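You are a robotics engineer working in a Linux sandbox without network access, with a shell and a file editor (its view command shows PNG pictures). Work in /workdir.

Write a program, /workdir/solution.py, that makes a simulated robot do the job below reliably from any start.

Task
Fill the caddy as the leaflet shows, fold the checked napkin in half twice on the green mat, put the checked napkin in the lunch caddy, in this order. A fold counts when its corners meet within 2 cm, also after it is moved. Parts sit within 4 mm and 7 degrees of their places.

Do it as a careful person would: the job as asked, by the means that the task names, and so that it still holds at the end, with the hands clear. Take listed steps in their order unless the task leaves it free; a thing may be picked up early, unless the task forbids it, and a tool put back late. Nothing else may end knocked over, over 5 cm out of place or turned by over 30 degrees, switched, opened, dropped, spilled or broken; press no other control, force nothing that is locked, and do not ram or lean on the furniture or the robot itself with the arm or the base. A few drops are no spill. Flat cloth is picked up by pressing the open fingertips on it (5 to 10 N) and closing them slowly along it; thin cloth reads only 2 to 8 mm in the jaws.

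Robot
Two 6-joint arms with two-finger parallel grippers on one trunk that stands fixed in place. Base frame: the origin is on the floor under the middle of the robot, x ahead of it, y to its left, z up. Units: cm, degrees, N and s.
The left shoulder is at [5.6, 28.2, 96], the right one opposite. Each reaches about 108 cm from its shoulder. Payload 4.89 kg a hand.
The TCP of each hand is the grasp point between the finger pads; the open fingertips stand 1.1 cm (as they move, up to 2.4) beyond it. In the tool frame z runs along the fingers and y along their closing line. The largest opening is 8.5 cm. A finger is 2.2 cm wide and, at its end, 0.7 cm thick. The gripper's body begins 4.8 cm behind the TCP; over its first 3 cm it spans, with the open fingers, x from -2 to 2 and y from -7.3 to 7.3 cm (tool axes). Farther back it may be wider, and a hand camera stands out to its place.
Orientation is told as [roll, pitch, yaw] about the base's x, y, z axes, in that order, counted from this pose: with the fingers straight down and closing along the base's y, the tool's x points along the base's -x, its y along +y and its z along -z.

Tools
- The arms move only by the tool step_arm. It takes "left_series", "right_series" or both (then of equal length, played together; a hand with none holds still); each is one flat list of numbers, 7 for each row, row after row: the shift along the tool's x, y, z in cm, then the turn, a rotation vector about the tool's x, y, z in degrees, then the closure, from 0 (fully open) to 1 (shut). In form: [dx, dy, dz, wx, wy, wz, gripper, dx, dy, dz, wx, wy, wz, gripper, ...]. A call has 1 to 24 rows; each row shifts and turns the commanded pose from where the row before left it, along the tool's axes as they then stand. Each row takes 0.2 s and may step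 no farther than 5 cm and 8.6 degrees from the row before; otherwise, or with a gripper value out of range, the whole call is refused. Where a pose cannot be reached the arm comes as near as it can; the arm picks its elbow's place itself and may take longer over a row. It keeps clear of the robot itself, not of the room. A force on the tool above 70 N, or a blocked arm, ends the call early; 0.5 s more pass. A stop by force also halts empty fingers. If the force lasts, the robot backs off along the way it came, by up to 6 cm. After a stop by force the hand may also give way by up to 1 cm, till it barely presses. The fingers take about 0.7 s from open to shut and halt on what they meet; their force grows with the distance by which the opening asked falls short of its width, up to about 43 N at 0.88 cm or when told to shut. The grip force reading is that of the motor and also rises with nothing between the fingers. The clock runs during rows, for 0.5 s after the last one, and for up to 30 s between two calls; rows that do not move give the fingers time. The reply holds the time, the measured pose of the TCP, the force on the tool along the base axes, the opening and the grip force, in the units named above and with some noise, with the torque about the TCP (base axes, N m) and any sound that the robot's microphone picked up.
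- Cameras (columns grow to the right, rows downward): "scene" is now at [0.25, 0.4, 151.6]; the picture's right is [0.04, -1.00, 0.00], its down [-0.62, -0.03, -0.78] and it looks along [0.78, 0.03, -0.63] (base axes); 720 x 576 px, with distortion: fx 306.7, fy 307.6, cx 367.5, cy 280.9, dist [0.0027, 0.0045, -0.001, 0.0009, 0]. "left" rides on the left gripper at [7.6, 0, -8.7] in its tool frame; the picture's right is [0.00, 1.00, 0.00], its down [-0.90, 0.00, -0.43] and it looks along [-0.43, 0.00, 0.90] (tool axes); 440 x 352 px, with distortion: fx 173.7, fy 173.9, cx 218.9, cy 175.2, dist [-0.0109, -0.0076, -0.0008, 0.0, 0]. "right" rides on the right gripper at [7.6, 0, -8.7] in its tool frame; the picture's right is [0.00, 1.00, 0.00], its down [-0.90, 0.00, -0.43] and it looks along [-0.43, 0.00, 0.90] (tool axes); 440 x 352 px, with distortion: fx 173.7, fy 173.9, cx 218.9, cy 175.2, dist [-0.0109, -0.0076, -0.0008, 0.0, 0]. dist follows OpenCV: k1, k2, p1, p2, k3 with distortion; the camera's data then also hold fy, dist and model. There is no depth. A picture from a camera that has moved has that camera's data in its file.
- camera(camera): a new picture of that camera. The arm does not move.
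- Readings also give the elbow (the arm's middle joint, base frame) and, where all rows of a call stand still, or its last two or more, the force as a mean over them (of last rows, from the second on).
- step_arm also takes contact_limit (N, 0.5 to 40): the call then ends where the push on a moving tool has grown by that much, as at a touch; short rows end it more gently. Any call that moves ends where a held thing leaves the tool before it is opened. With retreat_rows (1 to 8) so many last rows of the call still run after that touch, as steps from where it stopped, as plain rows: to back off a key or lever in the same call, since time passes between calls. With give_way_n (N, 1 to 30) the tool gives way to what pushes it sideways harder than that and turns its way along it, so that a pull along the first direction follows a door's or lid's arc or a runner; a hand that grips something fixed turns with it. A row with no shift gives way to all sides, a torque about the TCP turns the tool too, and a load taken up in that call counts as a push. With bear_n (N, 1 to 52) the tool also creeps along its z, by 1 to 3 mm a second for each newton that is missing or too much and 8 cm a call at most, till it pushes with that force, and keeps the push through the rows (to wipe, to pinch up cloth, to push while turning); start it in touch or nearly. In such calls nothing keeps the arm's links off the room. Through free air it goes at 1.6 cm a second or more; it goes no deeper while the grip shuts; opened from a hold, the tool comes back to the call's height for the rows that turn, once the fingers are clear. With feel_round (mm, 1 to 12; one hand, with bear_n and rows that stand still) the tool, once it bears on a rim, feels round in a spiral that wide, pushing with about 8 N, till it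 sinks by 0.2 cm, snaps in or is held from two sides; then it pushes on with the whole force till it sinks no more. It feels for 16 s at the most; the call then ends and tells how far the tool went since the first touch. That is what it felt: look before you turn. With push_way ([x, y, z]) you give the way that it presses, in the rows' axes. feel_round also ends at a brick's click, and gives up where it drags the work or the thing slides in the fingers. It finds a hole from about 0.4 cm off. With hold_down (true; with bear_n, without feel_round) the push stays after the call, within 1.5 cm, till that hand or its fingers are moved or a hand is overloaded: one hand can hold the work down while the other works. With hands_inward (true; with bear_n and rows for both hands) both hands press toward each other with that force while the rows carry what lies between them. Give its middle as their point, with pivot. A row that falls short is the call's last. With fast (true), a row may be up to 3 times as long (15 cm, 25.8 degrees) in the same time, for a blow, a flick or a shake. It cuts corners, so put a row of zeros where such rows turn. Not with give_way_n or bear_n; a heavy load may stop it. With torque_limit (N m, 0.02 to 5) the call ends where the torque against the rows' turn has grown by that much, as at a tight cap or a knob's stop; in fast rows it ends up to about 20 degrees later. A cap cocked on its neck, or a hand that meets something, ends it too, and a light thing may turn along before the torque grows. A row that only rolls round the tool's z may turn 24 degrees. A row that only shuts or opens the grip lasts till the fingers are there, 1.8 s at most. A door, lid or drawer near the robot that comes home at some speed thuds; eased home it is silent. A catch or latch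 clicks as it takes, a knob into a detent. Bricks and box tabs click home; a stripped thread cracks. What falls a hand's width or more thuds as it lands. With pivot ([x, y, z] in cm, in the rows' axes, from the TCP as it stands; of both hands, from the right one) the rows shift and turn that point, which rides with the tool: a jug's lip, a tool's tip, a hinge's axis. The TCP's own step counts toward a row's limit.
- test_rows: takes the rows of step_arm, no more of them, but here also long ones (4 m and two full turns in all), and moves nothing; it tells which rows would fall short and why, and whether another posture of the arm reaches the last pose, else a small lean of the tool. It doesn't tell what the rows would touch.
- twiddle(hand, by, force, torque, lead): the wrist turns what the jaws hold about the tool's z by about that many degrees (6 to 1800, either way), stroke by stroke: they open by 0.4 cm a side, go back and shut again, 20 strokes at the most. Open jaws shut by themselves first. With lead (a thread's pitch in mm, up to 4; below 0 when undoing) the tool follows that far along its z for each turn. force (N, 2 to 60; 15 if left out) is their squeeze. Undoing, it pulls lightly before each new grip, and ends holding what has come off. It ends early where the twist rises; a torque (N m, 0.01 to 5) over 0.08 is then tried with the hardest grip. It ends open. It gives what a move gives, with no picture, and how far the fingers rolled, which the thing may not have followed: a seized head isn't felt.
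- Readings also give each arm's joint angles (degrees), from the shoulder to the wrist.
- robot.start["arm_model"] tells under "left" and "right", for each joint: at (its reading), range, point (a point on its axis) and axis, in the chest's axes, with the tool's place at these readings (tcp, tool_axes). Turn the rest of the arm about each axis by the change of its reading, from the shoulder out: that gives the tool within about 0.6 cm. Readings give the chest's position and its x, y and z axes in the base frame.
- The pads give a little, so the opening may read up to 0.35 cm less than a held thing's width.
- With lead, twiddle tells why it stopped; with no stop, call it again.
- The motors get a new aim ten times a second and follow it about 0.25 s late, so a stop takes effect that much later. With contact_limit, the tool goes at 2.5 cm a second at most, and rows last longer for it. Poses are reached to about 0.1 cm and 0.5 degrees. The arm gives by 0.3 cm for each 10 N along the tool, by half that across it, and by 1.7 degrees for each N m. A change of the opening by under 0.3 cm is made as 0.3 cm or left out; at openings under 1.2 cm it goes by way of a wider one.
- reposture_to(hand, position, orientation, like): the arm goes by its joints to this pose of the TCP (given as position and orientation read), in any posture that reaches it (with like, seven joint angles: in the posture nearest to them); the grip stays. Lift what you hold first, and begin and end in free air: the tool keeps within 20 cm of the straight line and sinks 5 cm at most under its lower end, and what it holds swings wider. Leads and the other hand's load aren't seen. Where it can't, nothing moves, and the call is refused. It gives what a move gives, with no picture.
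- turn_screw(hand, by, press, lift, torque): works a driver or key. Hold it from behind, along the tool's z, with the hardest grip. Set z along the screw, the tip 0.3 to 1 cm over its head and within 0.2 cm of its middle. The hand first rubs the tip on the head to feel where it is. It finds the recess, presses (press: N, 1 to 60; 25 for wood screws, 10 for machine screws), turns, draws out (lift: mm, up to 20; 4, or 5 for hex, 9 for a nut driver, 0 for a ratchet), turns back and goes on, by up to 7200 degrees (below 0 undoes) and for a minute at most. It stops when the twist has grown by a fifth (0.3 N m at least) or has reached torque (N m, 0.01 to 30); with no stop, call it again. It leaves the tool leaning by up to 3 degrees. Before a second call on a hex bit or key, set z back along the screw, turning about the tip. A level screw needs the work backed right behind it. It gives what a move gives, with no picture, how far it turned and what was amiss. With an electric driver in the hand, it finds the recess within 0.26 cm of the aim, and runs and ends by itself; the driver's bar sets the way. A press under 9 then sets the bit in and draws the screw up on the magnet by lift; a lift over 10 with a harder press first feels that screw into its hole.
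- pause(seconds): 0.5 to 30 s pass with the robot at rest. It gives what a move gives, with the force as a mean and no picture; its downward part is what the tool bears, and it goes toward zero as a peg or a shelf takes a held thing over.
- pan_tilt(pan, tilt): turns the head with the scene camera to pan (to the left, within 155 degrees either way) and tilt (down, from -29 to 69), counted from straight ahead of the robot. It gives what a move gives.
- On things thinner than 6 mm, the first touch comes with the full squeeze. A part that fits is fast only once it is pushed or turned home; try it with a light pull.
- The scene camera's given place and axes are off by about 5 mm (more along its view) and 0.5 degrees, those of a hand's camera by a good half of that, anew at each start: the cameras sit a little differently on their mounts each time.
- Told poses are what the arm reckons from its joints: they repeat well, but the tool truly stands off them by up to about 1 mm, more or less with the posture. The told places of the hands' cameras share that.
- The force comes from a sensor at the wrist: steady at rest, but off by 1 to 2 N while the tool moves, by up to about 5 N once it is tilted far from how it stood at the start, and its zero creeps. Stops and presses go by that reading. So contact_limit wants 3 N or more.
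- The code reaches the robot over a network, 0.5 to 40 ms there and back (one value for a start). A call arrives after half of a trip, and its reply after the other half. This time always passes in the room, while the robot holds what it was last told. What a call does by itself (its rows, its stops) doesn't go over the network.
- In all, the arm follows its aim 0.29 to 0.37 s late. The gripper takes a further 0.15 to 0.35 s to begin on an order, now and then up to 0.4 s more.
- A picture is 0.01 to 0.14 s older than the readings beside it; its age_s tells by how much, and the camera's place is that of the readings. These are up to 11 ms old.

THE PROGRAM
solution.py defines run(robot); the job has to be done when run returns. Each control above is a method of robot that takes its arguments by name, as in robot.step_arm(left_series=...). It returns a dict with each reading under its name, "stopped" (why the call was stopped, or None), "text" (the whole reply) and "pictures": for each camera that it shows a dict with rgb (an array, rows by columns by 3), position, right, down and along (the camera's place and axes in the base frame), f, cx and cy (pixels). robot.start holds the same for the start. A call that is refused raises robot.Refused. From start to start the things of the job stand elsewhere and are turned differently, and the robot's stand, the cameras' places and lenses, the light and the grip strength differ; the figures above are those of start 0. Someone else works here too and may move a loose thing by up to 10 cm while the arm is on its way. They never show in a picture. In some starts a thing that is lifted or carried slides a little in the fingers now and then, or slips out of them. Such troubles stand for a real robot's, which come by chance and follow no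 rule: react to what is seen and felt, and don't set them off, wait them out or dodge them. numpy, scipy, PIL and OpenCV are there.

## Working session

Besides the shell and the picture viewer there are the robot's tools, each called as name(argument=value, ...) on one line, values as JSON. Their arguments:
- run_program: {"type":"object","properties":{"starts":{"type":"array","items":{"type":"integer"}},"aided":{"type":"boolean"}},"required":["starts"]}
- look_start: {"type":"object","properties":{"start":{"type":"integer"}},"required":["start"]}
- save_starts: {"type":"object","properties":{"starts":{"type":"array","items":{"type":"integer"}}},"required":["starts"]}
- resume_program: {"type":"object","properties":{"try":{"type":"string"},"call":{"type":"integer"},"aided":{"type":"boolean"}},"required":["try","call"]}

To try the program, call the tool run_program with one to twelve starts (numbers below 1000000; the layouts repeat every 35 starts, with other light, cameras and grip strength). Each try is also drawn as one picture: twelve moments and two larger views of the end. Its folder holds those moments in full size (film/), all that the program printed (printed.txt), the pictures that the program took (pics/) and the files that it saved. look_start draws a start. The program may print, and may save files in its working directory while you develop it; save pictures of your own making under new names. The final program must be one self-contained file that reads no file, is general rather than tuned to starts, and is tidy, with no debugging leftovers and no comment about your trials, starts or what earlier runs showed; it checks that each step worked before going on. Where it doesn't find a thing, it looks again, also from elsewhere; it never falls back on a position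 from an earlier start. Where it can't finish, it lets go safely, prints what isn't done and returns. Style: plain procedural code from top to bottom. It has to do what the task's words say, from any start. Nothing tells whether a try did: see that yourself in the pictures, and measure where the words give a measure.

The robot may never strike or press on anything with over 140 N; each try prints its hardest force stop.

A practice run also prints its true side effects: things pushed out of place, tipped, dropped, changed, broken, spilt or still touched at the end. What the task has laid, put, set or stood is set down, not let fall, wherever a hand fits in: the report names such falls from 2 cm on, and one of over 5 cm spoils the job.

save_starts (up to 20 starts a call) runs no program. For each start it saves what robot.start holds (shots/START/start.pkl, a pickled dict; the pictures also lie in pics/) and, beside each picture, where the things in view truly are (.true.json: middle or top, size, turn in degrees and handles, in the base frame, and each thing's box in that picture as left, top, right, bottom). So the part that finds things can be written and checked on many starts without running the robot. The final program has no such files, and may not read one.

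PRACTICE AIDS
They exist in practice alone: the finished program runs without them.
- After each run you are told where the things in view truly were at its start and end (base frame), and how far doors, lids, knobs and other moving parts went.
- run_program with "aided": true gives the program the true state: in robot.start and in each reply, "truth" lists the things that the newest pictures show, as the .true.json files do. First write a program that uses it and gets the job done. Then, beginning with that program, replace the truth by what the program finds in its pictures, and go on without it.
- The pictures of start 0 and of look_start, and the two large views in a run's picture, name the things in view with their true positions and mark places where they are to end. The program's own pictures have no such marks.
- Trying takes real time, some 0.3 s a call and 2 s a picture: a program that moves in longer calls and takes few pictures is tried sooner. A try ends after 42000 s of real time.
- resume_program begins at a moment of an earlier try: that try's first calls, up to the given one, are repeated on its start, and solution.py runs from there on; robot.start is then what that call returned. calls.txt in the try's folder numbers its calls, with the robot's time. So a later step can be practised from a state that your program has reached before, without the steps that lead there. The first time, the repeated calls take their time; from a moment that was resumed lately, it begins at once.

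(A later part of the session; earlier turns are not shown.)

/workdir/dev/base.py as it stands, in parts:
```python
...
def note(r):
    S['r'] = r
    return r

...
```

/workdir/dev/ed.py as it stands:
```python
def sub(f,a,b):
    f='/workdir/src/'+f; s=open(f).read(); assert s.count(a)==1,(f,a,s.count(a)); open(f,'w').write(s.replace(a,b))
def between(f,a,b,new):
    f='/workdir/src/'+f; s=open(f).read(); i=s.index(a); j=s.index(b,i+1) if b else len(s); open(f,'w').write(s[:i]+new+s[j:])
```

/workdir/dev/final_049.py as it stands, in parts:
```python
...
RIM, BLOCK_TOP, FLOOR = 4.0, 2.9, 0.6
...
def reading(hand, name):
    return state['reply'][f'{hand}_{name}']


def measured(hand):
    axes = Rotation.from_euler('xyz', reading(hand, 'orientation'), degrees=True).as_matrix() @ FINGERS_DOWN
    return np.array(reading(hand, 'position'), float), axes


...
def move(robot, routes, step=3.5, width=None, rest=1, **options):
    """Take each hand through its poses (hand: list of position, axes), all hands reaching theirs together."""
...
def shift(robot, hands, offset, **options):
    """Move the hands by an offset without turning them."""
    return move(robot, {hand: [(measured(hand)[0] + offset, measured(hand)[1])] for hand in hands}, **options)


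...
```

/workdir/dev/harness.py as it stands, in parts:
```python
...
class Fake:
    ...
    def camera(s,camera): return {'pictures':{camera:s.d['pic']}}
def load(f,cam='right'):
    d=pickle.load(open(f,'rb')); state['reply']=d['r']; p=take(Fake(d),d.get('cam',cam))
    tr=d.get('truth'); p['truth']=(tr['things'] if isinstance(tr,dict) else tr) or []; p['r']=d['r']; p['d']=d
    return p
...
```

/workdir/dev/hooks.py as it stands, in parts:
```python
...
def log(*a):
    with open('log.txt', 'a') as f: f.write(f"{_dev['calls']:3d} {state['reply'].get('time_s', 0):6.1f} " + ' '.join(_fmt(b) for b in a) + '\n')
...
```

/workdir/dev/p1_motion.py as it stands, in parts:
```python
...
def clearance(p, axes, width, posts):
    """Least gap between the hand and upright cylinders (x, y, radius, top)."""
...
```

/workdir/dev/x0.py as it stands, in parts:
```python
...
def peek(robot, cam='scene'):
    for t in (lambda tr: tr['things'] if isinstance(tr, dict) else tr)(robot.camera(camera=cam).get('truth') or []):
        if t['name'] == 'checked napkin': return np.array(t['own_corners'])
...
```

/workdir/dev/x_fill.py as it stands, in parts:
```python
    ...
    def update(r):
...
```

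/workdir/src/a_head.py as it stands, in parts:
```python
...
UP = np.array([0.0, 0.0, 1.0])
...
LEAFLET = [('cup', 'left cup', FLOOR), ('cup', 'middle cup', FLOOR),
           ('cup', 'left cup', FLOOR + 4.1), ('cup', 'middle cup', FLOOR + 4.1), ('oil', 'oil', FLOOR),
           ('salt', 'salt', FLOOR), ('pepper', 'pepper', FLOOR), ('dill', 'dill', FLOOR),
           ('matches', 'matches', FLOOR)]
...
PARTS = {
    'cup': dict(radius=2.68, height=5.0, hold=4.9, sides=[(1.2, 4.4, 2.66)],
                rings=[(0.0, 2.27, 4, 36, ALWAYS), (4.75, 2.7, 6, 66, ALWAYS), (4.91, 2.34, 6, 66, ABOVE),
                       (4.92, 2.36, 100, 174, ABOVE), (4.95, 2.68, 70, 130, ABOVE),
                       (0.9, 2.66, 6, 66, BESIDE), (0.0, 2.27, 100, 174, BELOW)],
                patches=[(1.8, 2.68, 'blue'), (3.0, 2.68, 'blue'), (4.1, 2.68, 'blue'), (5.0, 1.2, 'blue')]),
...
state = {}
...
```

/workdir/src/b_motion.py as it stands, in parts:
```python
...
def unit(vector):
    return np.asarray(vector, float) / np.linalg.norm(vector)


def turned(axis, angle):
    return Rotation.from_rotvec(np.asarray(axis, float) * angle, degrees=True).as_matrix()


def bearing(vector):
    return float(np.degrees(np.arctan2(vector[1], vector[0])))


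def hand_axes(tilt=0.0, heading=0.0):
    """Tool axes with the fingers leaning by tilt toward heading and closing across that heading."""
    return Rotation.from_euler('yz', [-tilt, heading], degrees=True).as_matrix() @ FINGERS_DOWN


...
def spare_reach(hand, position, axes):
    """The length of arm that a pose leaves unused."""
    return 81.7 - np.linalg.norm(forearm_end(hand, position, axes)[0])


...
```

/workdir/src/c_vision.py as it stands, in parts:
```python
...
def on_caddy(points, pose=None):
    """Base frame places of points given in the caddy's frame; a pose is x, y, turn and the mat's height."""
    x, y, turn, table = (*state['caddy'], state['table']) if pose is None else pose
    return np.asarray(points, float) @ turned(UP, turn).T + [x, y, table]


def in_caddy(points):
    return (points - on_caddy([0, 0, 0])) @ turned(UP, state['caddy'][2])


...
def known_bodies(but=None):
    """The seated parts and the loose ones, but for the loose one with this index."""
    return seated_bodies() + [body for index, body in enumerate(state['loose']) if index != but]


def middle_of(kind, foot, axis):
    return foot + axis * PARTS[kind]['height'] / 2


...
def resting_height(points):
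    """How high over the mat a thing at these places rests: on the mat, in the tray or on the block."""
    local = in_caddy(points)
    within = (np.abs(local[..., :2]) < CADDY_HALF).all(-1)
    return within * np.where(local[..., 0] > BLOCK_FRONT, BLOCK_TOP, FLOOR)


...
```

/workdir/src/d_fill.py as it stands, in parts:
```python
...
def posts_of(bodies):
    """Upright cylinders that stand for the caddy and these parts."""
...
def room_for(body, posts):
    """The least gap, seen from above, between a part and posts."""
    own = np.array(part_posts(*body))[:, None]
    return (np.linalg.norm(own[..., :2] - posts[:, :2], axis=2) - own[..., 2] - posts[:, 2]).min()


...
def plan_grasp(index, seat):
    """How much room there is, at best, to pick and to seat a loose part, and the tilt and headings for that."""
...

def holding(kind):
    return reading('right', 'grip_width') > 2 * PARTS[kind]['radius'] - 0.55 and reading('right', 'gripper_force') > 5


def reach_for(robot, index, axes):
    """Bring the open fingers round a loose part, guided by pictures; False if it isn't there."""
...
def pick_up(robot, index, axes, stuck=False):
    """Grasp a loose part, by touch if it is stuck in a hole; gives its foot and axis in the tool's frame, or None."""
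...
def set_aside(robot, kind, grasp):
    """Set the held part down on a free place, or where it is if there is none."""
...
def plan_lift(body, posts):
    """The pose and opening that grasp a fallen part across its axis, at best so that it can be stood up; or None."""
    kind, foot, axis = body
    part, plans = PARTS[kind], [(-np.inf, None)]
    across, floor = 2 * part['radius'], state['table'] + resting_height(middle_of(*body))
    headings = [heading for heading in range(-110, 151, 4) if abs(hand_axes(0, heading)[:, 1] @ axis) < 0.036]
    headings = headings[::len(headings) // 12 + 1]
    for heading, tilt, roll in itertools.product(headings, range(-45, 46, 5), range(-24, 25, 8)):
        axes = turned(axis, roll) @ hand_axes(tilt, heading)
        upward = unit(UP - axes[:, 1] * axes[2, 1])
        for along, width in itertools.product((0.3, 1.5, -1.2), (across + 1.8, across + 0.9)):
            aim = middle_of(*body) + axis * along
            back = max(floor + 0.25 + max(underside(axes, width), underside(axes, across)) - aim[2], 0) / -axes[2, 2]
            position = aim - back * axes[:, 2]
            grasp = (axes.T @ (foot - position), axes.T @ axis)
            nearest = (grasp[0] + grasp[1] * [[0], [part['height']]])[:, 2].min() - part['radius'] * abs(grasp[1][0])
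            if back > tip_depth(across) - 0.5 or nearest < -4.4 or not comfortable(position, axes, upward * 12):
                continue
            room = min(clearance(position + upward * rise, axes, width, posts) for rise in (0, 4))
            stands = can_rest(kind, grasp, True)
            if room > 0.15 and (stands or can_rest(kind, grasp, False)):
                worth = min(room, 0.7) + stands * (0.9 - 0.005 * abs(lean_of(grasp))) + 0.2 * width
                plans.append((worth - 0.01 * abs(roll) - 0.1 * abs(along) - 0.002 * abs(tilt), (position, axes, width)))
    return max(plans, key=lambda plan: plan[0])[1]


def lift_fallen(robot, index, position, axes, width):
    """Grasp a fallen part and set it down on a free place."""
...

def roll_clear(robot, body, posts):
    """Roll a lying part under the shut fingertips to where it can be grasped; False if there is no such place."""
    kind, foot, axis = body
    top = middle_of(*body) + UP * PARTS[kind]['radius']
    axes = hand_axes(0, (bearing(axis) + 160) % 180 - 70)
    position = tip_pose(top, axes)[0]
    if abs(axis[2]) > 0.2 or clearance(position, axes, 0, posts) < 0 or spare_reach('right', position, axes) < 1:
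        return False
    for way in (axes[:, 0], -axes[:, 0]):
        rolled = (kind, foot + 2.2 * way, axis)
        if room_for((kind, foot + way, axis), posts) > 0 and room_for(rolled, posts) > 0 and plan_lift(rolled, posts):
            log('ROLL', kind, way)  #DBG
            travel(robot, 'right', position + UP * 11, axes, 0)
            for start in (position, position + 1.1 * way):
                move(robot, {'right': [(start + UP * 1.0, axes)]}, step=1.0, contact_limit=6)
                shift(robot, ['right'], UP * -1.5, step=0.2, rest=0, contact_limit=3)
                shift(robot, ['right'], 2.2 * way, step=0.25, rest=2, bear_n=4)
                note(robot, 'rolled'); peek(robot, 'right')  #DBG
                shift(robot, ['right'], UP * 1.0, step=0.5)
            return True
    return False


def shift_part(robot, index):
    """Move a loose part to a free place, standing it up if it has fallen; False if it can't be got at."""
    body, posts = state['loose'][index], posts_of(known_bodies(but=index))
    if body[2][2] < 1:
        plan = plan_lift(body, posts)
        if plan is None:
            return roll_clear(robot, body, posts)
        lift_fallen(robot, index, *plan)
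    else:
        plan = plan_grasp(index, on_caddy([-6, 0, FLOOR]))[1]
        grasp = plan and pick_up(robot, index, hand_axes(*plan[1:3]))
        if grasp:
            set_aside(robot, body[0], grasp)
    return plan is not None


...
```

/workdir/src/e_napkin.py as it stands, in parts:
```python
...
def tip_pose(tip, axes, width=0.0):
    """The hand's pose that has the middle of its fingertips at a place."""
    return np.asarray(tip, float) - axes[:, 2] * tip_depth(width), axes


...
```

View /workdir/dev/a.png

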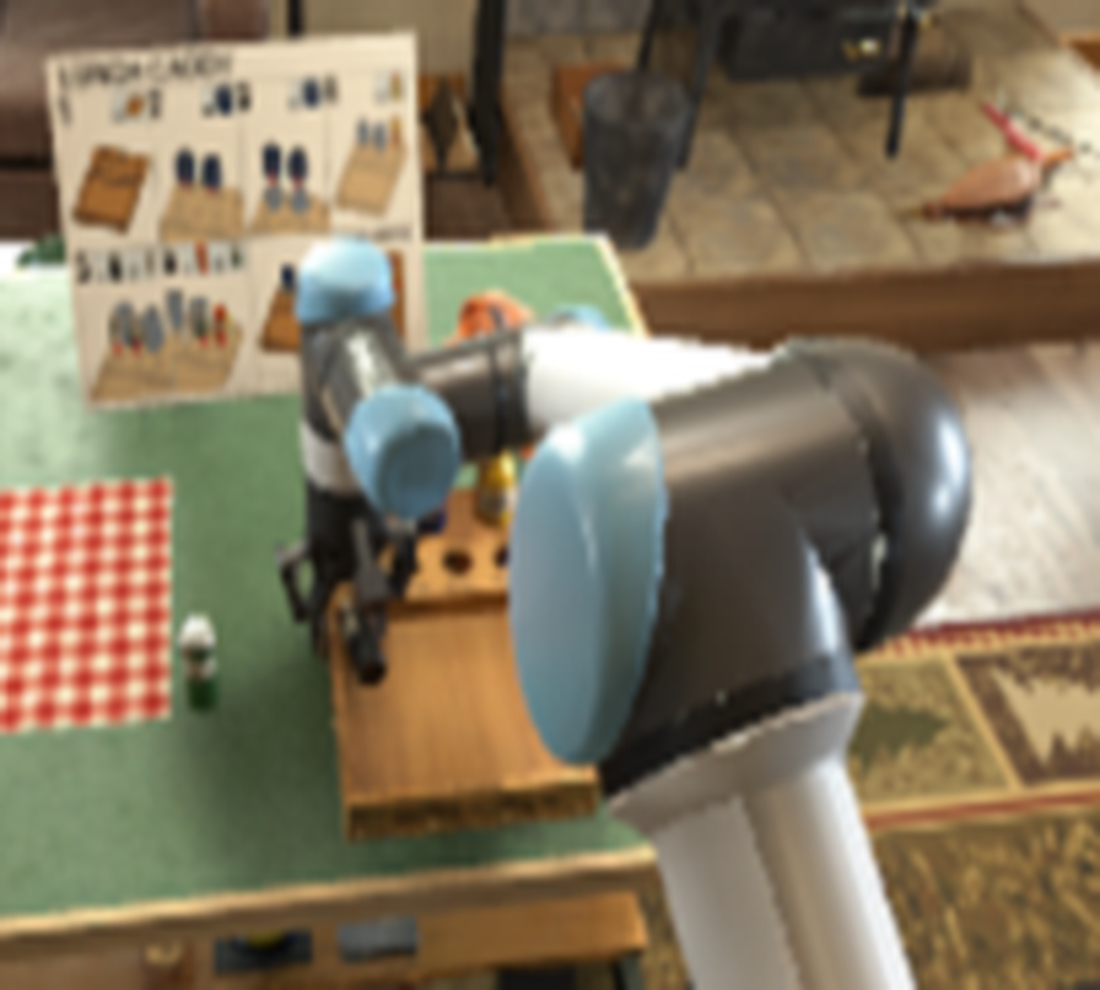

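```bash
cd /workdir; cat > solution.py <<'E'
def run(robot):
    print(robot.start['text'])
    for cam in ('right', 'scene'):
        r = robot.camera(camera=cam)
    t = r.get('truth'); t = t['things'] if isinstance(t, dict) else t
    for x in t or []:
        if any(k in x['name'] for k in ('caddy', 'pepper', 'cup')): print({k: v for k, v in x.items() if k in ('name', 'centre', 'yaw', 'tilt')})
E
```

```text
(no output)
```

resume_program(try="050_start2028", call=293, aided=true)

```text
start 2028: the program ran to its end; ended at 545 s after 2 calls; force stops 0; side effects: none; picture: runs/053_start2028/film.png
truly, at the start (base frame, cm): salt shaker middle [69.7, 1.2, 77.3], turned -80.0 degrees; pepper shaker middle [87.8, -0.7, 77.3], turned -90.0 degrees; dill shaker middle [78.5, 5.7, 77.3], turned -90.0 degrees; match safe middle [68.9, -44.5, 77.8], turned -93.0 degrees; oil bottle middle [84.1, -35.8, 78.8], turned -80.0 degrees; enamel cup middle [69.8, 9.4, 76.5], turned -92.0 degrees; enamel cup middle [79.6, -1.1, 76.5], turned -102.0 degrees; enamel cup middle [72.1, -37.9, 76.5], turned -87.0 degrees; enamel cup middle [80.9, -43.1, 76.5], turned -80.0 degrees; checked napkin middle [92.0, 23.9, 74.0], its own corners [[77.0, 38.8, 74.2], [77.0, 9.0, 74.0], [107.0, 8.9, 74.0], [107.0, 39.0, 74.0]], 100% lying open; green mat top [102.5, -6.5, 74.0], turned -90.0 degrees; lunch caddy top [74.2, -18.0, 74.6], turned -90.0 degrees; lunch caddy middle [80.5, -18.0, 76.0], turned -90.0 degrees
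truly, at the end (base frame, cm): salt shaker middle [88.5, -9.9, 77.9], turned -79.0 degrees; pepper shaker middle [80.7, -10.0, 76.2], turned -80.0 degrees; dill shaker middle [78.5, 5.7, 77.3], turned -90.0 degrees; oil bottle middle [94.4, -25.5, 79.4], turned -80.0 degrees; enamel cup middle [94.5, -18.0, 77.1], turned -57.0 degrees; enamel cup middle [94.6, -10.6, 81.2], turned -162.0 degrees; enamel cup middle [94.5, -18.1, 81.2], turned -19.0 degrees; enamel cup middle [94.5, -10.6, 77.1], turned -91.0 degrees; checked napkin middle [92.0, 23.9, 74.0], its own corners [[77.0, 38.8, 74.2], [77.0, 9.0, 74.0], [107.0, 8.9, 74.0], [107.0, 39.0, 74.0]], 100% lying open; lunch caddy top [74.2, -18.0, 74.6], turned -90.0 degrees; lunch caddy middle [80.5, -18.0, 76.0], turned -90.0 degrees; loon t-shirt middle [116.3, -33.1, 76.6], its own corners (two of the hem, then the upper outer ends) [[118.6, -38.6, 74.6], [113.9, -36.0, 74.2], [119.6, -32.1, 74.1], [101.7, -33.2, 74.7]], the middle of its top edge [112.5, -29.1, 74.2], 20% lying open
time_s: 544.9
left_position: [57.98, 49.97, 104.03]
left_orientation: [-0.1, 0.0, 0.0]
left_force: [0.0, 0.0, 0.2]
left_torque: [-0.01, -0.01, 0.03]
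left_grip_width: 8.53
left_gripper_force: 0.1
left_joint angles: [-23.5, 4.0, 0.0, 101.0, 105.1, 89.9, -23.5]
left_elbow: [9.0, 42.6, 138.39]
right_position: [82.0, -8.91, 77.08]
right_orientation: [-0.3, 0.1, 9.6]
right_force: [0.2, 0.1, 0.1]
right_torque: [0.01, 0.03, 0.01]
right_grip_width: 4.91
right_gripper_force: 0.1
right_joint angles: [14.3, 58.9, 0.0, 56.2, 115.0, 90.3, 4.7]
right_elbow: [41.1, -32.3, 117.89]
right joints allow a turn about the tool's z of: [170.0, -180.0]
chest position: [0.0, -0.0, 95.99]
chest axes: [[1.0, 0.0, 0.0], [0.0, 1.0, 0.0], [0.0, 0.0, 1.0]]
head pan, tilt: [-6.7, 45.8]
{'name': 'pepper shaker', 'centre': [80.7, -10.0, 76.2], 'yaw': -80.0, 'tilt': 89}
{'name': 'enamel cup', 'centre': [94.5, -18.0, 77.1], 'yaw': -57.0, 'tilt': 0}
{'name': 'enamel cup', 'centre': [94.6, -10.6, 81.2], 'yaw': -162.0, 'tilt': 0}
{'name': 'enamel cup', 'centre': [94.5, -18.1, 81.2], 'yaw': -19.0, 'tilt': 0}
{'name': 'enamel cup', 'centre': [94.5, -10.6, 77.1], 'yaw': -91.0, 'tilt': 0}
{'name': 'lunch caddy', 'yaw': -90.0}
{'name': 'lunch caddy', 'centre': [80.5, -18.0, 76.0], 'yaw': -90.0, 'tilt': 0}
```

resume_program(try="050_start2028", call=294, aided=true)

```text
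start 2028: the program ran to its end; ended at 550 s after 2 calls; force stops 0; side effects: lc caddy is still touched; lc pepper is still touched; picture: runs/054_start2028/film.png
truly, at the start (base frame, cm): salt shaker middle [69.7, 1.2, 77.3], turned -80.0 degrees; pepper shaker middle [87.8, -0.7, 77.3], turned -90.0 degrees; dill shaker middle [78.5, 5.7, 77.3], turned -90.0 degrees; match safe middle [68.9, -44.5, 77.8], turned -93.0 degrees; oil bottle middle [84.1, -35.8, 78.8], turned -80.0 degrees; enamel cup middle [69.8, 9.4, 76.5], turned -92.0 degrees; enamel cup middle [79.6, -1.1, 76.5], turned -102.0 degrees; enamel cup middle [72.1, -37.9, 76.5], turned -87.0 degrees; enamel cup middle [80.9, -43.1, 76.5], turned -80.0 degrees; checked napkin middle [92.0, 23.9, 74.0], its own corners [[77.0, 38.8, 74.2], [77.0, 9.0, 74.0], [107.0, 8.9, 74.0], [107.0, 39.0, 74.0]], 100% lying open; green mat top [102.5, -6.5, 74.0], turned -90.0 degrees; lunch caddy top [74.2, -18.0, 74.6], turned -90.0 degrees; lunch caddy middle [80.5, -18.0, 76.0], turned -90.0 degrees
truly, at the end (base frame, cm): salt shaker middle [88.5, -10.0, 77.9], turned -78.0 degrees; pepper shaker middle [80.6, -9.5, 76.2], turned -86.0 degrees; dill shaker middle [78.5, 5.7, 77.3], turned -90.0 degrees; oil bottle middle [94.5, -25.5, 79.4], turned -79.0 degrees; enamel cup middle [94.5, -18.1, 77.1], turned -57.0 degrees; enamel cup middle [94.6, -10.7, 81.2], turned -161.0 degrees; enamel cup middle [94.6, -18.1, 81.2], turned -19.0 degrees; enamel cup middle [94.5, -10.7, 77.1], turned -91.0 degrees; checked napkin middle [92.0, 23.9, 74.0], its own corners [[77.0, 38.8, 74.2], [77.0, 9.0, 74.0], [107.0, 8.9, 74.0], [107.0, 39.0, 74.0]], 100% lying open; lunch caddy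 top [74.2, -18.2, 74.6], turned -90.0 degrees; lunch caddy middle [80.5, -18.2, 76.0], turned -90.0 degrees; loon t-shirt middle [116.3, -33.1, 76.6], its own corners (two of the hem, then the upper outer ends) [[118.6, -38.6, 74.6], [113.9, -36.0, 74.2], [119.6, -32.1, 74.1], [101.7, -33.2, 74.7]], the middle of its top edge [112.5, -29.1, 74.2], 20% lying open
time_s: 550.5
left_position: [57.97, 49.97, 104.03]
left_orientation: [-0.1, 0.0, 0.0]
left_force: [-0.3, 0.3, 0.6]
left_mean force: [-0.07, 0.18, 0.54]
left_torque: [-0.04, -0.06, 0.02]
left_grip_width: 8.53
left_gripper_force: 0.1
left_joint angles: [-23.5, 4.0, 0.0, 101.0, 105.1, 89.9, -23.5]
left_elbow: [8.98, 42.59, 138.39]
right_position: [81.95, -8.82, 77.13]
right_orientation: [0.0, 0.0, 8.5]
right_force: [-2.1, 2.2, 0.8]
right_mean force: [-2.01, 1.63, 0.67]
right_torque: [0.06, 0.0, -0.58]
right_grip_width: 4.24
right_gripper_force: 30.9
right_joint angles: [14.3, 58.8, 0.0, 56.5, 115.2, 90.0, 5.8]
right_elbow: [41.01, -32.39, 117.99]
right joints allow a turn about the tool's z of: [170.0, -180.0]
chest position: [-0.01, -0.0, 95.99]
chest axes: [[1.0, 0.0, 0.0001], [0.0, 1.0, 0.0], [-0.0001, 0.0, 1.0]]
head pan, tilt: [-6.7, 45.8]
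{'name': 'pepper shaker', 'centre': [80.6, -9.5, 76.2], 'yaw': -86.0, 'tilt': 89}
{'name': 'enamel cup', 'centre': [94.5, -18.1, 77.1], 'yaw': -57.0, 'tilt': 0}
{'name': 'enamel cup', 'centre': [94.6, -10.7, 81.2], 'yaw': -161.0, 'tilt': 0}
{'name': 'enamel cup', 'centre': [94.6, -18.1, 81.2], 'yaw': -19.0, 'tilt': 0}
{'name': 'enamel cup', 'centre': [94.5, -10.7, 77.1], 'yaw': -91.0, 'tilt': 0}
{'name': 'lunch caddy', 'yaw': -90.0}
{'name': 'lunch caddy', 'centre': [80.5, -18.2, 76.0], 'yaw': -90.0, 'tilt': 0}
```

resume_program(try="050_start2028", call=295, aided=true)

```text
start 2028: the program ran to its end; ended at 557 s after 2 calls; force stops 0; side effects: none; picture: runs/055_start2028/film.png
truly, at the start (base frame, cm): salt shaker middle [69.7, 1.2, 77.3], turned -80.0 degrees; pepper shaker middle [87.8, -0.7, 77.3], turned -90.0 degrees; dill shaker middle [78.5, 5.7, 77.3], turned -90.0 degrees; match safe middle [68.9, -44.5, 77.8], turned -93.0 degrees; oil bottle middle [84.1, -35.8, 78.8], turned -80.0 degrees; enamel cup middle [69.8, 9.4, 76.5], turned -92.0 degrees; enamel cup middle [79.6, -1.1, 76.5], turned -102.0 degrees; enamel cup middle [72.1, -37.9, 76.5], turned -87.0 degrees; enamel cup middle [80.9, -43.1, 76.5], turned -80.0 degrees; checked napkin middle [92.0, 23.9, 74.0], its own corners [[77.0, 38.8, 74.2], [77.0, 9.0, 74.0], [107.0, 8.9, 74.0], [107.0, 39.0, 74.0]], 100% lying open; green mat top [102.5, -6.5, 74.0], turned -90.0 degrees; lunch caddy top [74.2, -18.0, 74.6], turned -90.0 degrees; lunch caddy middle [80.5, -18.0, 76.0], turned -90.0 degrees
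truly, at the end (base frame, cm): salt shaker middle [87.2, -8.1, 77.9], turned -67.0 degrees; pepper shaker middle [79.5, -11.8, 76.2], turned 119.0 degrees; dill shaker middle [78.5, 5.7, 77.3], turned -90.0 degrees; match safe middle [68.9, -44.5, 77.8], turned -93.0 degrees; oil bottle middle [96.9, -21.6, 79.4], turned -69.0 degrees; enamel cup middle [95.2, -14.5, 77.1], turned -39.0 degrees; enamel cup middle [93.4, -8.9, 81.5], turned -140.0 degrees; enamel cup middle [95.2, -14.6, 81.2], turned 6.0 degrees; enamel cup middle [93.2, -7.5, 77.7], turned -73.0 degrees; checked napkin middle [92.0, 23.9, 74.0], its own corners [[77.0, 38.8, 74.2], [77.0, 9.0, 74.0], [107.0, 8.9, 74.0], [107.0, 39.0, 74.0]], 100% lying open; lunch caddy top [75.3, -19.5, 74.6], turned -76.0 degrees; lunch caddy middle [81.4, -18.0, 76.0], turned -76.0 degrees
time_s: 556.6
left_position: [57.95, 49.99, 104.05]
left_orientation: [-0.1, 0.0, 0.0]
left_force: [0.1, 0.7, 0.5]
left_torque: [-0.09, 0.0, 0.02]
left_grip_width: 8.53
left_gripper_force: 0.1
left_joint angles: [-23.5, 4.0, 0.0, 101.0, 105.0, 89.9, -23.5]
left_elbow: [9.0, 42.5, 138.39]
right_position: [71.99, -17.87, 83.82]
right_orientation: [-0.2, 1.0, 21.2]
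right_force: [0.3, 0.4, 0.2]
right_torque: [-0.04, 0.04, 0.01]
right_grip_width: 2.4
right_gripper_force: 0.1
right_joint angles: [9.3, 38.4, 0.0, 84.2, 121.7, 90.4, -11.9]
right_elbow: [31.9, -37.1, 129.29]
right joints allow a turn about the tool's z of: [180.0, -160.0]
chest position: [0.0, -0.0, 95.99]
chest axes: [[1.0, 0.0, 0.0], [0.0, 1.0, 0.0], [0.0, 0.0, 1.0]]
head pan, tilt: [-6.7, 45.8]
heard: thud
{'name': 'pepper shaker', 'centre': [79.5, -11.8, 76.2], 'yaw': 119.0, 'tilt': 89}
{'name': 'enamel cup', 'centre': [95.2, -14.5, 77.1], 'yaw': -39.0, 'tilt': 0}
{'name': 'enamel cup', 'centre': [93.4, -8.9, 81.5], 'yaw': -140.0, 'tilt': 19}
{'name': 'enamel cup', 'centre': [95.2, -14.6, 81.2], 'yaw': 6.0, 'tilt': 0}
{'name': 'enamel cup', 'centre': [93.2, -7.5, 77.7], 'yaw': -73.0, 'tilt': 19}
{'name': 'lunch caddy', 'yaw': -76.0}
{'name': 'lunch caddy', 'centre': [81.4, -18.0, 76.0], 'yaw': -76.0, 'tilt': 0}
```

```bash
cd /workdir; cp dev/final_049.py solution.py
```

```text
(no output)
```

```bash
cd /workdir; cat > dev/t70.py <<'E'
exec(open('/workdir/dev/harness.py').read())
import re
d=pickle.load(open('/workdir/runs/052_start2028/c016.pkl','rb')); state.update(d['state']); state['reply']=d['r']
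print(state['caddy'],state['table'],state['seated'])
axis=unit([0.98,0.18,0]); mid=np.array([80.72,-10.13,76.1]); body=('pepper',mid-axis*3.35,axis)
state['loose']=[('matches',np.array([68.87,-44.56,74]),UP),('dill',np.array([78.33,5.53,74]),UP),body]
posts=posts_of(known_bodies(but=2))
kind,foot,axis=body
top = middle_of(*body) + UP * PARTS[kind]['radius']
axes = hand_axes(0, (bearing(axis) + 160) % 180 - 70)
position = tip_pose(top, axes)[0]
print('clear',clearance(position, axes, 0, posts),'reach',spare_reach('right', position, axes),'room',room_for(body,posts))
for way in (axes[:, 0], -axes[:, 0]):
    rolled = (kind, foot + 2.2 * way, axis)
    t=time.time(); print(way,room_for((kind, foot + way, axis), posts),room_for(rolled, posts),plan_lift(rolled, posts),time.time()-t)
E
python3 dev/t70.py; grep -n "def tip_pose" -A6 src/*.py; grep -h " grip " runs/046_*/log.txt runs/045_*/log.txt | awk '{print $4}' | sort -n | uniq -c | tr '\n' ';'; echo; grep -h "lowered" runs/04[56]_*/log.txt | awk '{print $4, $NF}' | sort | uniq -c | tr '\n' ';'; echo; cat dev/xt.py dev/xt1.py dev/xt2.py; grep -l ROLL runs/*/log.txt
```

```text
[ 80.37 -18.1   -0.1 ] 73.98421876332385 6
clear 1.2345690546547057 reach 11.092625176861219 room -0.12740485430799287
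[ 0.18 -0.98  0.  ] -0.30417208658047357 -0.5533619217364838 (array([ 81.41, -12.24,  77.27]), array([[-0.98, -0.17,  0.  ],
       [-0.17,  0.98,  0.  ],
       [ 0.  ,  0.  , -1.  ]]), 4.92) 0.2783830165863037
[-0.18  0.98 -0.  ] -0.5083483738830215 -1.5346943316161492 (array([80.62, -7.91, 77.27]), array([[-0.98, -0.17,  0.  ],
       [-0.17,  0.98,  0.  ],
       [ 0.  ,  0.  , -1.  ]]), 4.92) 0.2714064121246338
src/e_napkin.py:126:def tip_pose(tip, axes, width=0.0):
src/e_napkin.py-127-    """The hand's pose that has the middle of its fingertips at a place."""
src/e_napkin.py-128-    return np.asarray(tip, float) - axes[:, 2] * tip_depth(width), axes
src/e_napkin.py-129-
src/e_napkin.py-130-
src/e_napkin.py-131-def leaning(hand, lean):
src/e_napkin.py-132-    """Tool axes with the fingers closing ahead, pointing ahead by lean and a little toward the other hand."""
      1 3.08;      8 3.11;     36 3.12;      6 3.13;     18 3.14;      3 3.15;      1 3.16;      1 3.17;      2 3.19;      2 3.20;     10 3.23;      5 3.24;      4 3.25;      2 3.26;      3 3.80;      1 3.82;      3 3.83;      7 3.84;      4 3.85;      2 3.87;      2 3.88;      4 3.89;      1 5.27;      9 5.28;      4 5.29;      8 5.31;     10 5.32;      4 5.33;      2 5.34;     10 5.35;     18 5.36;      7 5.37;      5 5.38;      1 5.39;     14 5.40;     10 5.41;
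      1 cup 5.27;      6 cup 5.28;      4 cup 5.29;      7 cup 5.31;     10 cup 5.32;      6 cup 5.33;      2 cup 5.34;     10 cup 5.35;     17 cup 5.36;      7 cup 5.37;      5 cup 5.38;      1 cup 5.39;     16 cup 5.40;      8 cup 5.41;      3 dill 3.11;     13 dill 3.12;      2 dill 3.13;      6 dill 3.14;      2 matches 3.19;      2 matches 3.20;      9 matches 3.23;      5 matches 3.24;      4 matches 3.25;      2 matches 3.26;      4 oil 3.80;      1 oil 3.82;      2 oil 3.83;      7 oil 3.84;      3 oil 3.85;      2 oil 3.87;      2 oil 3.88;      3 oil 3.89;      1 pepper 3.11;     13 pepper 3.12;      2 pepper 3.13;      6 pepper 3.14;      1 pepper 3.15;      1 pepper 3.16;      1 salt 3.08;      3 salt 3.11;     10 salt 3.12;      2 salt 3.13;      7 salt 3.14;      2 salt 3.15;


def topple(robot, count, seed):
    rng = np.random.default_rng(seed)
    order = rng.permutation(len(LEAFLET))[:count]
    for k in order:
        kind, hole, level = LEAFLET[k]
        seat = seat_of(hole, FLOOR)
        keep = state['loose']
        plan = max([plan_grasp(i, seat) for i, b in enumerate(state['loose']) if b[0] == kind], key=lambda o: o[0])[1]
        if plan is None: continue
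        index, tilt, heading, seat_heading = plan
        start = state['loose'][index][1]
        grasp = pick_up(robot, index, hand_axes(tilt, heading))
        if grasp is None: continue
        share = rng.choice([0.0, 0.0, rng.uniform(0.1, 0.75), rng.uniform(0.1, 0.75), rng.uniform(0.1, 0.75)])
        goal = start + (on_caddy([0, 0, 0]) - start) * share * 1.3
        goal[2] = state['table'] + 4
        if not carry(robot, kind, grasp, goal, heading): continue
        p, A = measured('right')
        ang = rng.uniform(0, 360)
        R = turned(turned(UP, ang)[:, 0], rng.uniform(28, 36) + 10 * (kind == 'cup'))
        move(robot, {'right': [within_reach('right', p, R @ A)]})
        set_jaws(robot, ['right'], [WIDE, WIDE])
        shift(robot, ['right'], UP * 4)
        log('TOPPLED', kind, goal)
        state['loose'] = [b for b in state['loose'] if np.linalg.norm(b[1][:2] - goal[:2]) > 9] + [b for b in state['loose'] if np.linalg.norm(b[1][:2] - goal[:2]) <= 9]


def seed_of(robot):
    return int(robot.start['pictures']['scene']['rgb'].astype(int).sum() % 100000)


def do_job(robot):
    move(robot, {'left': [([58, 50, 104], hand_axes())]})
    pics = learn_camera(robot)
    survey(robot, pics)
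    topple(robot, 5, seed_of(robot))
    robot.pause(seconds=3)
    log('DATA')
    for view in [((-6, 0, 28), 5, 0), ((-8, -20, 22), 18, 10), ((-8, 18, 22), 22, 25), ((-16, 24, 20), 15, -10), ((-16, 0, 20), 15, 0), ((-16, -26, 20), 15, 10), ((4, -24, 20), 25, 10), ((4, 22, 20), 35, 20)]:
        look_from(robot, *view)
    return None


def do_job(robot, undone):
    move(robot, {'left': [([58, 50, 104], hand_axes())]})
    pics = learn_camera(robot)
    survey(robot, pics)
    topple(robot, 3, seed_of(robot))
    robot.pause(seconds=3)
    log('DATA')
    for _ in range(8):
        survey(robot)
        fallen = [b for b in state['loose'] if b[2][2] < 1]
        if not fallen: break
        clear_up(robot, fallen[:1])
    undone[:] = [] if not (fallen or lacking(state['loose'])) else [f"lacking {lacking(state['loose'])} fallen {[b[0] for b in fallen]}"]
runs/029_start403/log.txt
runs/031_start420/log.txt
runs/032_start405/log.txt
runs/032_start424/log.txt
runs/032_start425/log.txt
runs/042_start1039/log.txt
```

```bash
cd /workdir; nproc; cat > dev/t71.py <<'E'
exec(open('/workdir/dev/harness.py').read())
from multiprocessing import Pool
def samples(n,seed=0):
    rng=np.random.default_rng(seed); out=[]
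    while len(out)<n:
        seated=int(rng.integers(0,9)); kind=LEAFLET[seated][0]; r,h=PARTS[kind]['radius'],PARTS[kind]['height']
        caddy=np.array([rng.choice([80.5,85.5]),rng.choice([-13,-18.]),0]); state.update(caddy=caddy,table=74.0,seated=seated,loose=[])
        mode=rng.choice(['tray','traywall','corner','outwall'])
        yaw=rng.uniform(0,360) if mode=='tray' else rng.choice([0,90,180,270])+rng.normal(0,8)
        axis=turned(UP,yaw)[:,0]; ext=np.abs(axis[:2])*h/2+np.abs(axis[1::-1])*r
        lo=np.array([-16.7,-10.5])+ext; hi=np.array([4.12,10.5])-ext
        xy=rng.uniform(lo,hi); k=int(abs(axis[0])>0.7)
        if mode in('traywall','corner'): xy[k]=rng.choice([lo[k]+abs(rng.normal(0,.3)),hi[k]-abs(rng.normal(0,.3))])
        if mode=='corner': xy[1-k]=rng.choice([lo[1-k]+abs(rng.normal(0,.5)),hi[1-k]-abs(rng.normal(0,.5))])
        if mode=='outwall':
            if k!=1: continue
            xy=np.array([rng.uniform(-14,14),rng.choice([-1,1])*(11.3+ext[1]+abs(rng.normal(0,.3)))])
        mid=on_caddy([*xy,0]); mid=mid+UP*(resting_height(mid)+r)
        out.append((mode,caddy,seated,(kind,mid-axis*h/2,axis)))
    return out
class Moved(Exception): pass
def travel(*a,**k): raise Moved
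def one(s):
    mode,caddy,seated,body=s
    state.update(caddy=caddy,table=74.0,seated=seated,loose=[body])
    posts=posts_of(known_bodies(but=0))
    if plan_lift(body,posts): return 'lift'
    try: roll_clear(None,body,posts)
    except Moved: return 'roll'
    return 'none'
if __name__=='__main__':
    S=samples(int(sys.argv[1]))
    with Pool(8) as p: R=p.map(one,S)
    import collections
    for m in ['tray','traywall','corner','outwall']: print(m,dict(collections.Counter(r for s,r in zip(S,R) if s[0]==m)))
    for s,r in list(zip(S,R)):
        if r=='none' and len(sys.argv)>2:
            state.update(caddy=s[1],table=74.0); print(s[0],s[1][:2],s[2],s[3][0],in_caddy(middle_of(*s[3]))[:2],round(bearing(s[3][2])))
E
export OMP_NUM_THREADS=1; time python3 dev/t71.py 400 v
```

```text
2
tray {'lift': 116, 'roll': 3}
traywall {'roll': 76, 'lift': 23, 'none': 9}
corner {'none': 78, 'roll': 17, 'lift': 29}
outwall {'roll': 25, 'lift': 18, 'none': 6}
corner [ 80.5 -18. ] 0 cup [1.2  7.39] -173
outwall [ 85.5 -13. ] 8 matches [ 12.01 -13.38] -179
corner [ 85.5 -13. ] 0 cup [-13.63   6.89] 99
corner [ 85.5 -13. ] 7 dill [-14.73   6.65] -93
corner [ 85.5 -18. ] 6 pepper [-14.74   6.65] -94
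traywall [ 85.5 -18. ] 4 oil [-11.11   8.35] 1
corner [ 80.5 -13. ] 0 cup [-13.45   6.8 ] 101
corner [ 85.5 -18. ] 5 salt [-14.39   6.8 ] 80
corner [ 85.5 -13. ] 6 pepper [ 0.67 -8.78] -180
corner [ 80.5 -13. ] 8 matches [ 0.13 -8.22] 5
corner [ 85.5 -13. ] 0 cup [-13.73   7.73] -92
corner [ 80.5 -13. ] 5 salt [-14.42  -6.43] 79
corner [ 80.5 -18. ] 7 dill [2.32 6.73] -89
corner [ 85.5 -18. ] 2 cup [ 0.61 -7.06] 169
corner [ 85.5 -13. ] 4 oil [-13.73   4.86] 99
corner [ 80.5 -18. ] 7 dill [0.03 7.83] 9
corner [ 85.5 -18. ] 2 cup [-13.41  -7.4 ] -85
corner [ 85.5 -18. ] 1 cup [-13.88  -7.54] -174
corner [ 85.5 -18. ] 2 cup [-13.28   7.18] 76
corner [ 85.5 -18. ] 2 cup [-13.3    7.59] -81
traywall [ 80.5 -18. ] 4 oil [-14.36  -5.54] 89
corner [ 85.5 -13. ] 2 cup [-13.31   7.4 ] -8
corner [ 80.5 -13. ] 2 cup [ 0.92 -7.58] -6
corner [ 80.5 -13. ] 6 pepper [ 0.7 -8.9] 179
corner [ 80.5 -13. ] 7 dill [-0.1   8.15] -166
corner [ 85.5 -13. ] 7 dill [ 0.6  -8.31] 177
corner [ 80.5 -18. ] 3 cup [1.28 7.18] -7
corner [ 80.5 -18. ] 1 cup [ 1.19 -7.38] 173
corner [ 85.5 -13. ] 2 cup [-13.16   7.72] 88
corner [ 80.5 -13. ] 6 pepper [-12.75   8.56] 174
corner [ 85.5 -13. ] 1 cup [-13.75   7.62] 84
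corner [ 85.5 -13. ] 8 matches [ 2.1  -6.33] -88
outwall [ 80.5 -13. ] 4 oil [11.37 13.76] 178
corner [ 85.5 -18. ] 6 pepper [1.86 6.61] 79
corner [ 85.5 -18. ] 8 matches [1.94 6.22] 85
corner [ 85.5 -13. ] 6 pepper [-13.06  -8.26] 174
corner [ 80.5 -18. ] 7 dill [-14.39   6.77] 84
traywall [ 85.5 -18. ] 4 oil [-1.11 -8.29] -179
outwall [ 85.5 -13. ] 4 oil [13.89 14.94] -165
corner [ 80.5 -18. ] 8 matches [-0.05  8.13] -172
corner [ 80.5 -18. ] 8 matches [-14.3   -6.33] 94
corner [ 85.5 -18. ] 4 oil [-14.12  -5.33] 94
corner [ 80.5 -13. ] 2 cup [-14.1   7.7] -178
corner [ 80.5 -18. ] 8 matches [-14.73  -6.21] -87
corner [ 80.5 -13. ] 7 dill [2.1  6.76] -95
traywall [ 80.5 -13. ] 5 salt [-12.87   8.34] -174
outwall [ 80.5 -13. ] 4 oil [ 8.16 14.16] -169
corner [ 80.5 -18. ] 4 oil [-14.19  -4.85] -95
traywall [ 85.5 -13. ] 3 cup [ 1.43 -7.36] 1
corner [ 80.5 -18. ] 7 dill [-14.78   7.04] 89
corner [ 85.5 -13. ] 1 cup [1.4  7.47] 0
corner [ 85.5 -13. ] 1 cup [-13.61   7.47] -82
corner [ 80.5 -18. ] 4 oil [-14.25  -5.36] 90
corner [ 80.5 -18. ] 8 matches [-0.24 -8.42] -7
corner [ 85.5 -18. ] 3 cup [-13.63   7.88] -91
traywall [ 80.5 -18. ] 2 cup [0.31 7.29] -170
corner [ 80.5 -13. ] 0 cup [-13.55  -7.38] 80
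corner [ 80.5 -18. ] 1 cup [-13.68  -7.18] -170
corner [ 85.5 -18. ] 2 cup [ 1.18 -7.04] -179
corner [ 80.5 -13. ] 6 pepper [-13.25   8.6 ] -178
corner [ 80.5 -13. ] 2 cup [-13.88   7.43] 180
corner [ 80.5 -13. ] 7 dill [-14.66   6.58] -92
traywall [ 80.5 -13. ] 1 cup [ 1.2 -7.5] -3
corner [ 80.5 -13. ] 4 oil [-0.97 -8.  ] -178
corner [ 80.5 -13. ] 4 oil [-13.99   5.18] 95
corner [ 85.5 -18. ] 0 cup [-14.11  -7.62] 0
corner [ 85.5 -18. ] 5 salt [0.35 8.07] 12
traywall [ 80.5 -18. ] 8 matches [ 2.22 -6.17] -93
corner [ 80.5 -13. ] 7 dill [1.77 6.64] -101
corner [ 80.5 -13. ] 4 oil [-14.59  -5.21] -89
corner [ 85.5 -18. ] 0 cup [-13.71   7.27] -169
corner [ 80.5 -13. ] 4 oil [-11.28  -7.97] 179
corner [ 80.5 -18. ] 1 cup [1.1  7.18] -12
corner [ 80.5 -13. ] 8 matches [-14.56  -6.21] 97
corner [ 80.5 -13. ] 7 dill [ 2.02 -6.84] 94
corner [ 80.5 -13. ] 4 oil [-11.51   8.19] -1
corner [ 85.5 -13. ] 5 salt [ 2.2 -6.9] -94
corner [ 80.5 -13. ] 8 matches [-12.48  -8.04] 8
corner [ 85.5 -18. ] 1 cup [-13.29  -7.6 ] 178
corner [ 85.5 -13. ] 2 cup [-13.23  -7.51] -97
corner [ 80.5 -13. ] 2 cup [1.54 7.65] -179
corner [ 85.5 -18. ] 5 salt [-13.2   -8.71] 1
corner [ 85.5 -13. ] 0 cup [-13.2   -7.02] -176
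corner [ 80.5 -13. ] 6 pepper [ 1.61 -6.64] 97
outwall [ 80.5 -18. ] 8 matches [13.11 13.22] 3
corner [ 85.5 -18. ] 3 cup [-13.65   7.79] -87
corner [ 85.5 -18. ] 0 cup [1.15 7.32] -175
corner [ 85.5 -18. ] 5 salt [-13.06  -8.68] 0
outwall [ 80.5 -18. ] 8 matches [11.33 13.51] -6
corner [ 80.5 -18. ] 8 matches [-14.47   5.9 ] -83
traywall [ 85.5 -13. ] 7 dill [ 0.43 -8.22] -10
corner [ 80.5 -18. ] 6 pepper [-14.51   6.76] -98
corner [ 85.5 -18. ] 0 cup [ 0.81 -7.19] -8
real	3m39.250s
user	6m47.422s
sys	0m0.348s
```

```bash
cd /workdir; python3 - <<'E'
exec(open('/workdir/dev/ed.py').read())
sub('d_fill.py','''def holding(kind):
    return reading('right', 'grip_width') > 2 * PARTS[kind]['radius'] - 0.55 and reading('right', 'gripper_force') > 5
''','''def holding(kind):
    """Whether the jaws are shut on a part of this kind, and on nothing else with it."""
    excess = reading('right', 'grip_width') - 2 * PARTS[kind]['radius']
    return -0.55 < excess < 0.45 and reading('right', 'gripper_force') > 5
''')
sub('d_fill.py','''            room = min(clearance(position + upward * rise, axes, width, posts) for rise in (0, 4))
''','''            room = min(clearance(position + upward * rise, axes, opening, posts)
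                       for rise, opening in ((4, width), (0, width), (0, across)))
''')
between('d_fill.py','def roll_clear','def shift_part','''def plan_roll(body, posts):
    """The pose that sets the shut fingertips on a lying part, and half the way to a place where it can be grasped."""
    kind, foot, axis = body
    axes = hand_axes(0, (bearing(axis) + 160) % 180 - 70)
    spots = [tip_pose(middle_of(*body) + UP * PARTS[kind]['radius'] + axis * along, axes)[0] for along in (0, -1, 1)]
    spots = [spot for spot in spots if clearance(spot, axes, 0, posts) > 0 and spare_reach('right', spot, axes) > 1]
    if abs(axis[2]) > 0.2 or not spots:
        return None
    least = min(room_for(body, posts) - 0.02, 0)
    for along, across in itertools.product((0, -1, 1, -2, 2), (1.1, -1.1)):
        way = axes @ [across, along, 0]
        stages = [(kind, foot + share * way, axis) for share in (1, 2)]
        if (all(room_for(stage, posts) > least for stage in stages)
                and clearance(spots[0] + 2 * way + across * axes[:, 0], axes, 0, posts) > 0
                and plan_lift(stages[1], posts)):
            return spots[0], axes, way
    return None


def roll_clear(robot, position, axes, way):
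    """Roll and draw a lying part by twice this way in two strokes; a part that rolls goes half as far as the hand."""
    log('ROLL', position, way)  #DBG
    travel(robot, 'right', position + UP * 11, axes, 0)
    for start in (position, position + way):
        move(robot, {'right': [(start + UP * 1.0, axes)]}, step=1.0, contact_limit=6)
        shift(robot, ['right'], UP * -1.5, step=0.2, rest=0, contact_limit=3)
        if abs(measured('right')[0][2] - start[2]) < 0.4:
            shift(robot, ['right'], way + axes[:, 0] * (way @ axes[:, 0]), step=0.25, rest=2, bear_n=4)
        note(robot, 'rolled'); peek(robot, 'right')  #DBG
        shift(robot, ['right'], UP * (start[2] + 1.0 - measured('right')[0][2]), step=0.5)


''')
sub('d_fill.py','''    if body[2][2] < 1:
        plan = plan_lift(body, posts)
        if plan is None:
            return roll_clear(robot, body, posts)
        lift_fallen(robot, index, *plan)
    else:
        plan = plan_grasp(index, on_caddy([-6, 0, FLOOR]))[1]
        grasp = plan and pick_up(robot, index, hand_axes(*plan[1:3]))
        if grasp:
            set_aside(robot, body[0], grasp)
    return plan is not None
''','''    if body[2][2] == 1:
        plan = plan_grasp(index, on_caddy([-6, 0, FLOOR]))[1]
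        grasp = plan and pick_up(robot, index, hand_axes(*plan[1:3]))
        if grasp:
            set_aside(robot, body[0], grasp)
    elif plan := plan_lift(body, posts):
        lift_fallen(robot, index, *plan)
    elif plan := plan_roll(body, posts):
        roll_clear(robot, *plan)
    return plan is not None
''')
s=open('dev/t71.py').read()
s=s.replace('''    try: roll_clear(None,body,posts)
    except Moved: return 'roll'
    return 'none'
''','''    p=plan_roll(body,posts)
    return 'none' if p is None else 'roll%d'%round(abs(p[2]@body[2]))
''').replace('Pool(8)','Pool(2)')
open('dev/t71.py','w').write(s)
E
python3 --version; grep -c ":=" dev/final_049.py; grep -h "ROLL" -A8 runs/042_start1039/log.txt runs/032_start42[45]/log.txt | cut -c1-170 | head -50; export OMP_NUM_THREADS=1; time python3 dev/t71.py 400 v
```

```text
Python 3.13.15
0
102  192.1 ROLL cup [-0.19 -0.98  0.  ]
106  206.5 rolled w (8.52 0.00) ([ 58.   50.1 102.9] [ 73.2 -34.6  79.3])
108  206.5    true cup (73.40 -33.90 76.70) rel [ 0.21  0.73 -4.99] tilt 90 yaw -101.00
112  214.1 rolled w (8.52 0.00) ([ 58.   50.1 102.9] [ 73.  -35.7  79.3])
114  214.1    true cup (73.30 -34.90 76.60) rel [ 0.26  0.76 -5.1 ] tilt 90 yaw -101.00
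116  215.7 RETRY cup
119  222.7    true cup (73.30 -34.90 76.60) rel [ -6.27 -16.91 -25.45] tilt 90 yaw -101.00
119  222.7 track [ 85.41 -17.92  -0.05] 0.99
121  225.1    true cup (73.30 -34.90 76.60) rel [ -4.     3.06 -19.34] tilt 90 yaw -101.00
--
113  204.2 ROLL cup [ 1. -0. -0.]
118  225.0 rolled w (8.51 0.00) ([ 58.   50.1 102.9] [ 74.  -19.6  79.9])
120  225.0    true cup (73.00 -19.40 77.30) rel [-0.97  0.16 -4.98] tilt 90 yaw -180.00
124  232.3 rolled w (8.51 0.00) ([ 58.   50.1 102.9] [ 75.  -19.6  79.8])
126  232.3    true cup (74.00 -19.40 77.30) rel [-0.98  0.14 -4.96] tilt 90 yaw -180.00
130  236.6    true cup (74.20 -19.40 77.30) rel [ -5.33  -6.13 -24.59] tilt 90 yaw -180.00
130  236.6 track [ 85.5  -13.19   0.03] 0.98
132  239.0    true cup (74.20 -19.40 77.30) rel [ -3.36  13.8  -18.37] tilt 90 yaw -180.00
134  242.2    true cup (74.20 -19.40 77.30) rel [ -3.22 -24.32 -18.42] tilt 90 yaw -180.00
--
107  203.8 ROLL matches [ 0.8 -0.6 -0. ]
112  225.4 rolled w (8.51 0.00) ([ 58.   50.  102.9] [ 73.2 -18.5  77.6])
114  225.4    true matches (72.30 -17.70 76.20) rel [-0.89  0.79 -3.87] tilt 89 yaw 143.00
114  225.4    true oil (75.00 -10.20 76.60) rel [ 1.81  8.29 -3.47] tilt 90 yaw -70.00
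114  225.4    true cup (67.30 -14.70 77.20) rel [-5.89  3.79 -2.87] tilt 90 yaw -21.00
118  233.1 rolled w (8.51 0.00) ([ 58.   50.  102.9] [ 74.  -19.1  77.7])
120  233.1    true matches (73.00 -18.30 76.20) rel [-0.99  0.79 -3.88] tilt 89 yaw 142.00
120  233.1    true oil (75.00 -10.20 76.60) rel [ 1.01  8.89 -3.48] tilt 90 yaw -70.00
120  233.1    true cup (67.30 -14.70 77.20) rel [-6.69  4.39 -2.88] tilt 90 yaw -21.00
--
284  568.5 ROLL oil [ 0.34 -0.94  0.  ]
288  587.4 rolled w (8.51 0.00) ([ 58.   50.  102.9] [ 75.7 -12.3  78.4])
290  587.4    true oil (75.40 -11.20 76.60) rel [-0.31  1.15 -4.27] tilt 90 yaw -70.00
294  595.0 rolled w (8.51 0.00) ([ 58.   50.  102.9] [ 76.1 -13.3  78.5])
296  595.0    true oil (75.80 -12.30 76.60) rel [-0.29  1.   -4.31] tilt 90 yaw -70.00
300  601.9    true oil (76.00 -13.00 76.60) rel [  1.45   5.2  -25.37] tilt 90 yaw 112.00
300  601.9 track [ 80.51 -18.11   0.13] 0.99
302  604.4    true oil (76.00 -13.00 76.60) rel [  3.38  25.14 -19.26] tilt 90 yaw 112.00
304  607.6    true oil (76.00 -13.00 76.60) rel [  3.54 -12.87 -19.42] tilt 90 yaw 112.00
tray {'lift': 116, 'roll0': 3}
traywall {'roll0': 84, 'lift': 20, 'roll1': 4}
corner {'roll1': 41, 'roll0': 59, 'lift': 24}
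outwall {'roll0': 28, 'lift': 14, 'none': 7}
outwall [ 85.5 -13. ] 8 matches [ 12.01 -13.38] -179
outwall [ 80.5 -13. ] 4 oil [11.37 13.76] 178
outwall [ 85.5 -13. ] 4 oil [13.89 14.94] -165
outwall [ 80.5 -13. ] 4 oil [ 8.16 14.16] -169
outwall [ 80.5 -18. ] 8 matches [13.11 13.22] 3
outwall [ 80.5 -18. ] 8 matches [11.33 13.51] -6
outwall [ 80.5 -18. ] 3 cup [12.64 14.4 ] -177
real	5m32.072s
user	10m14.640s
sys	0m0.168s
```

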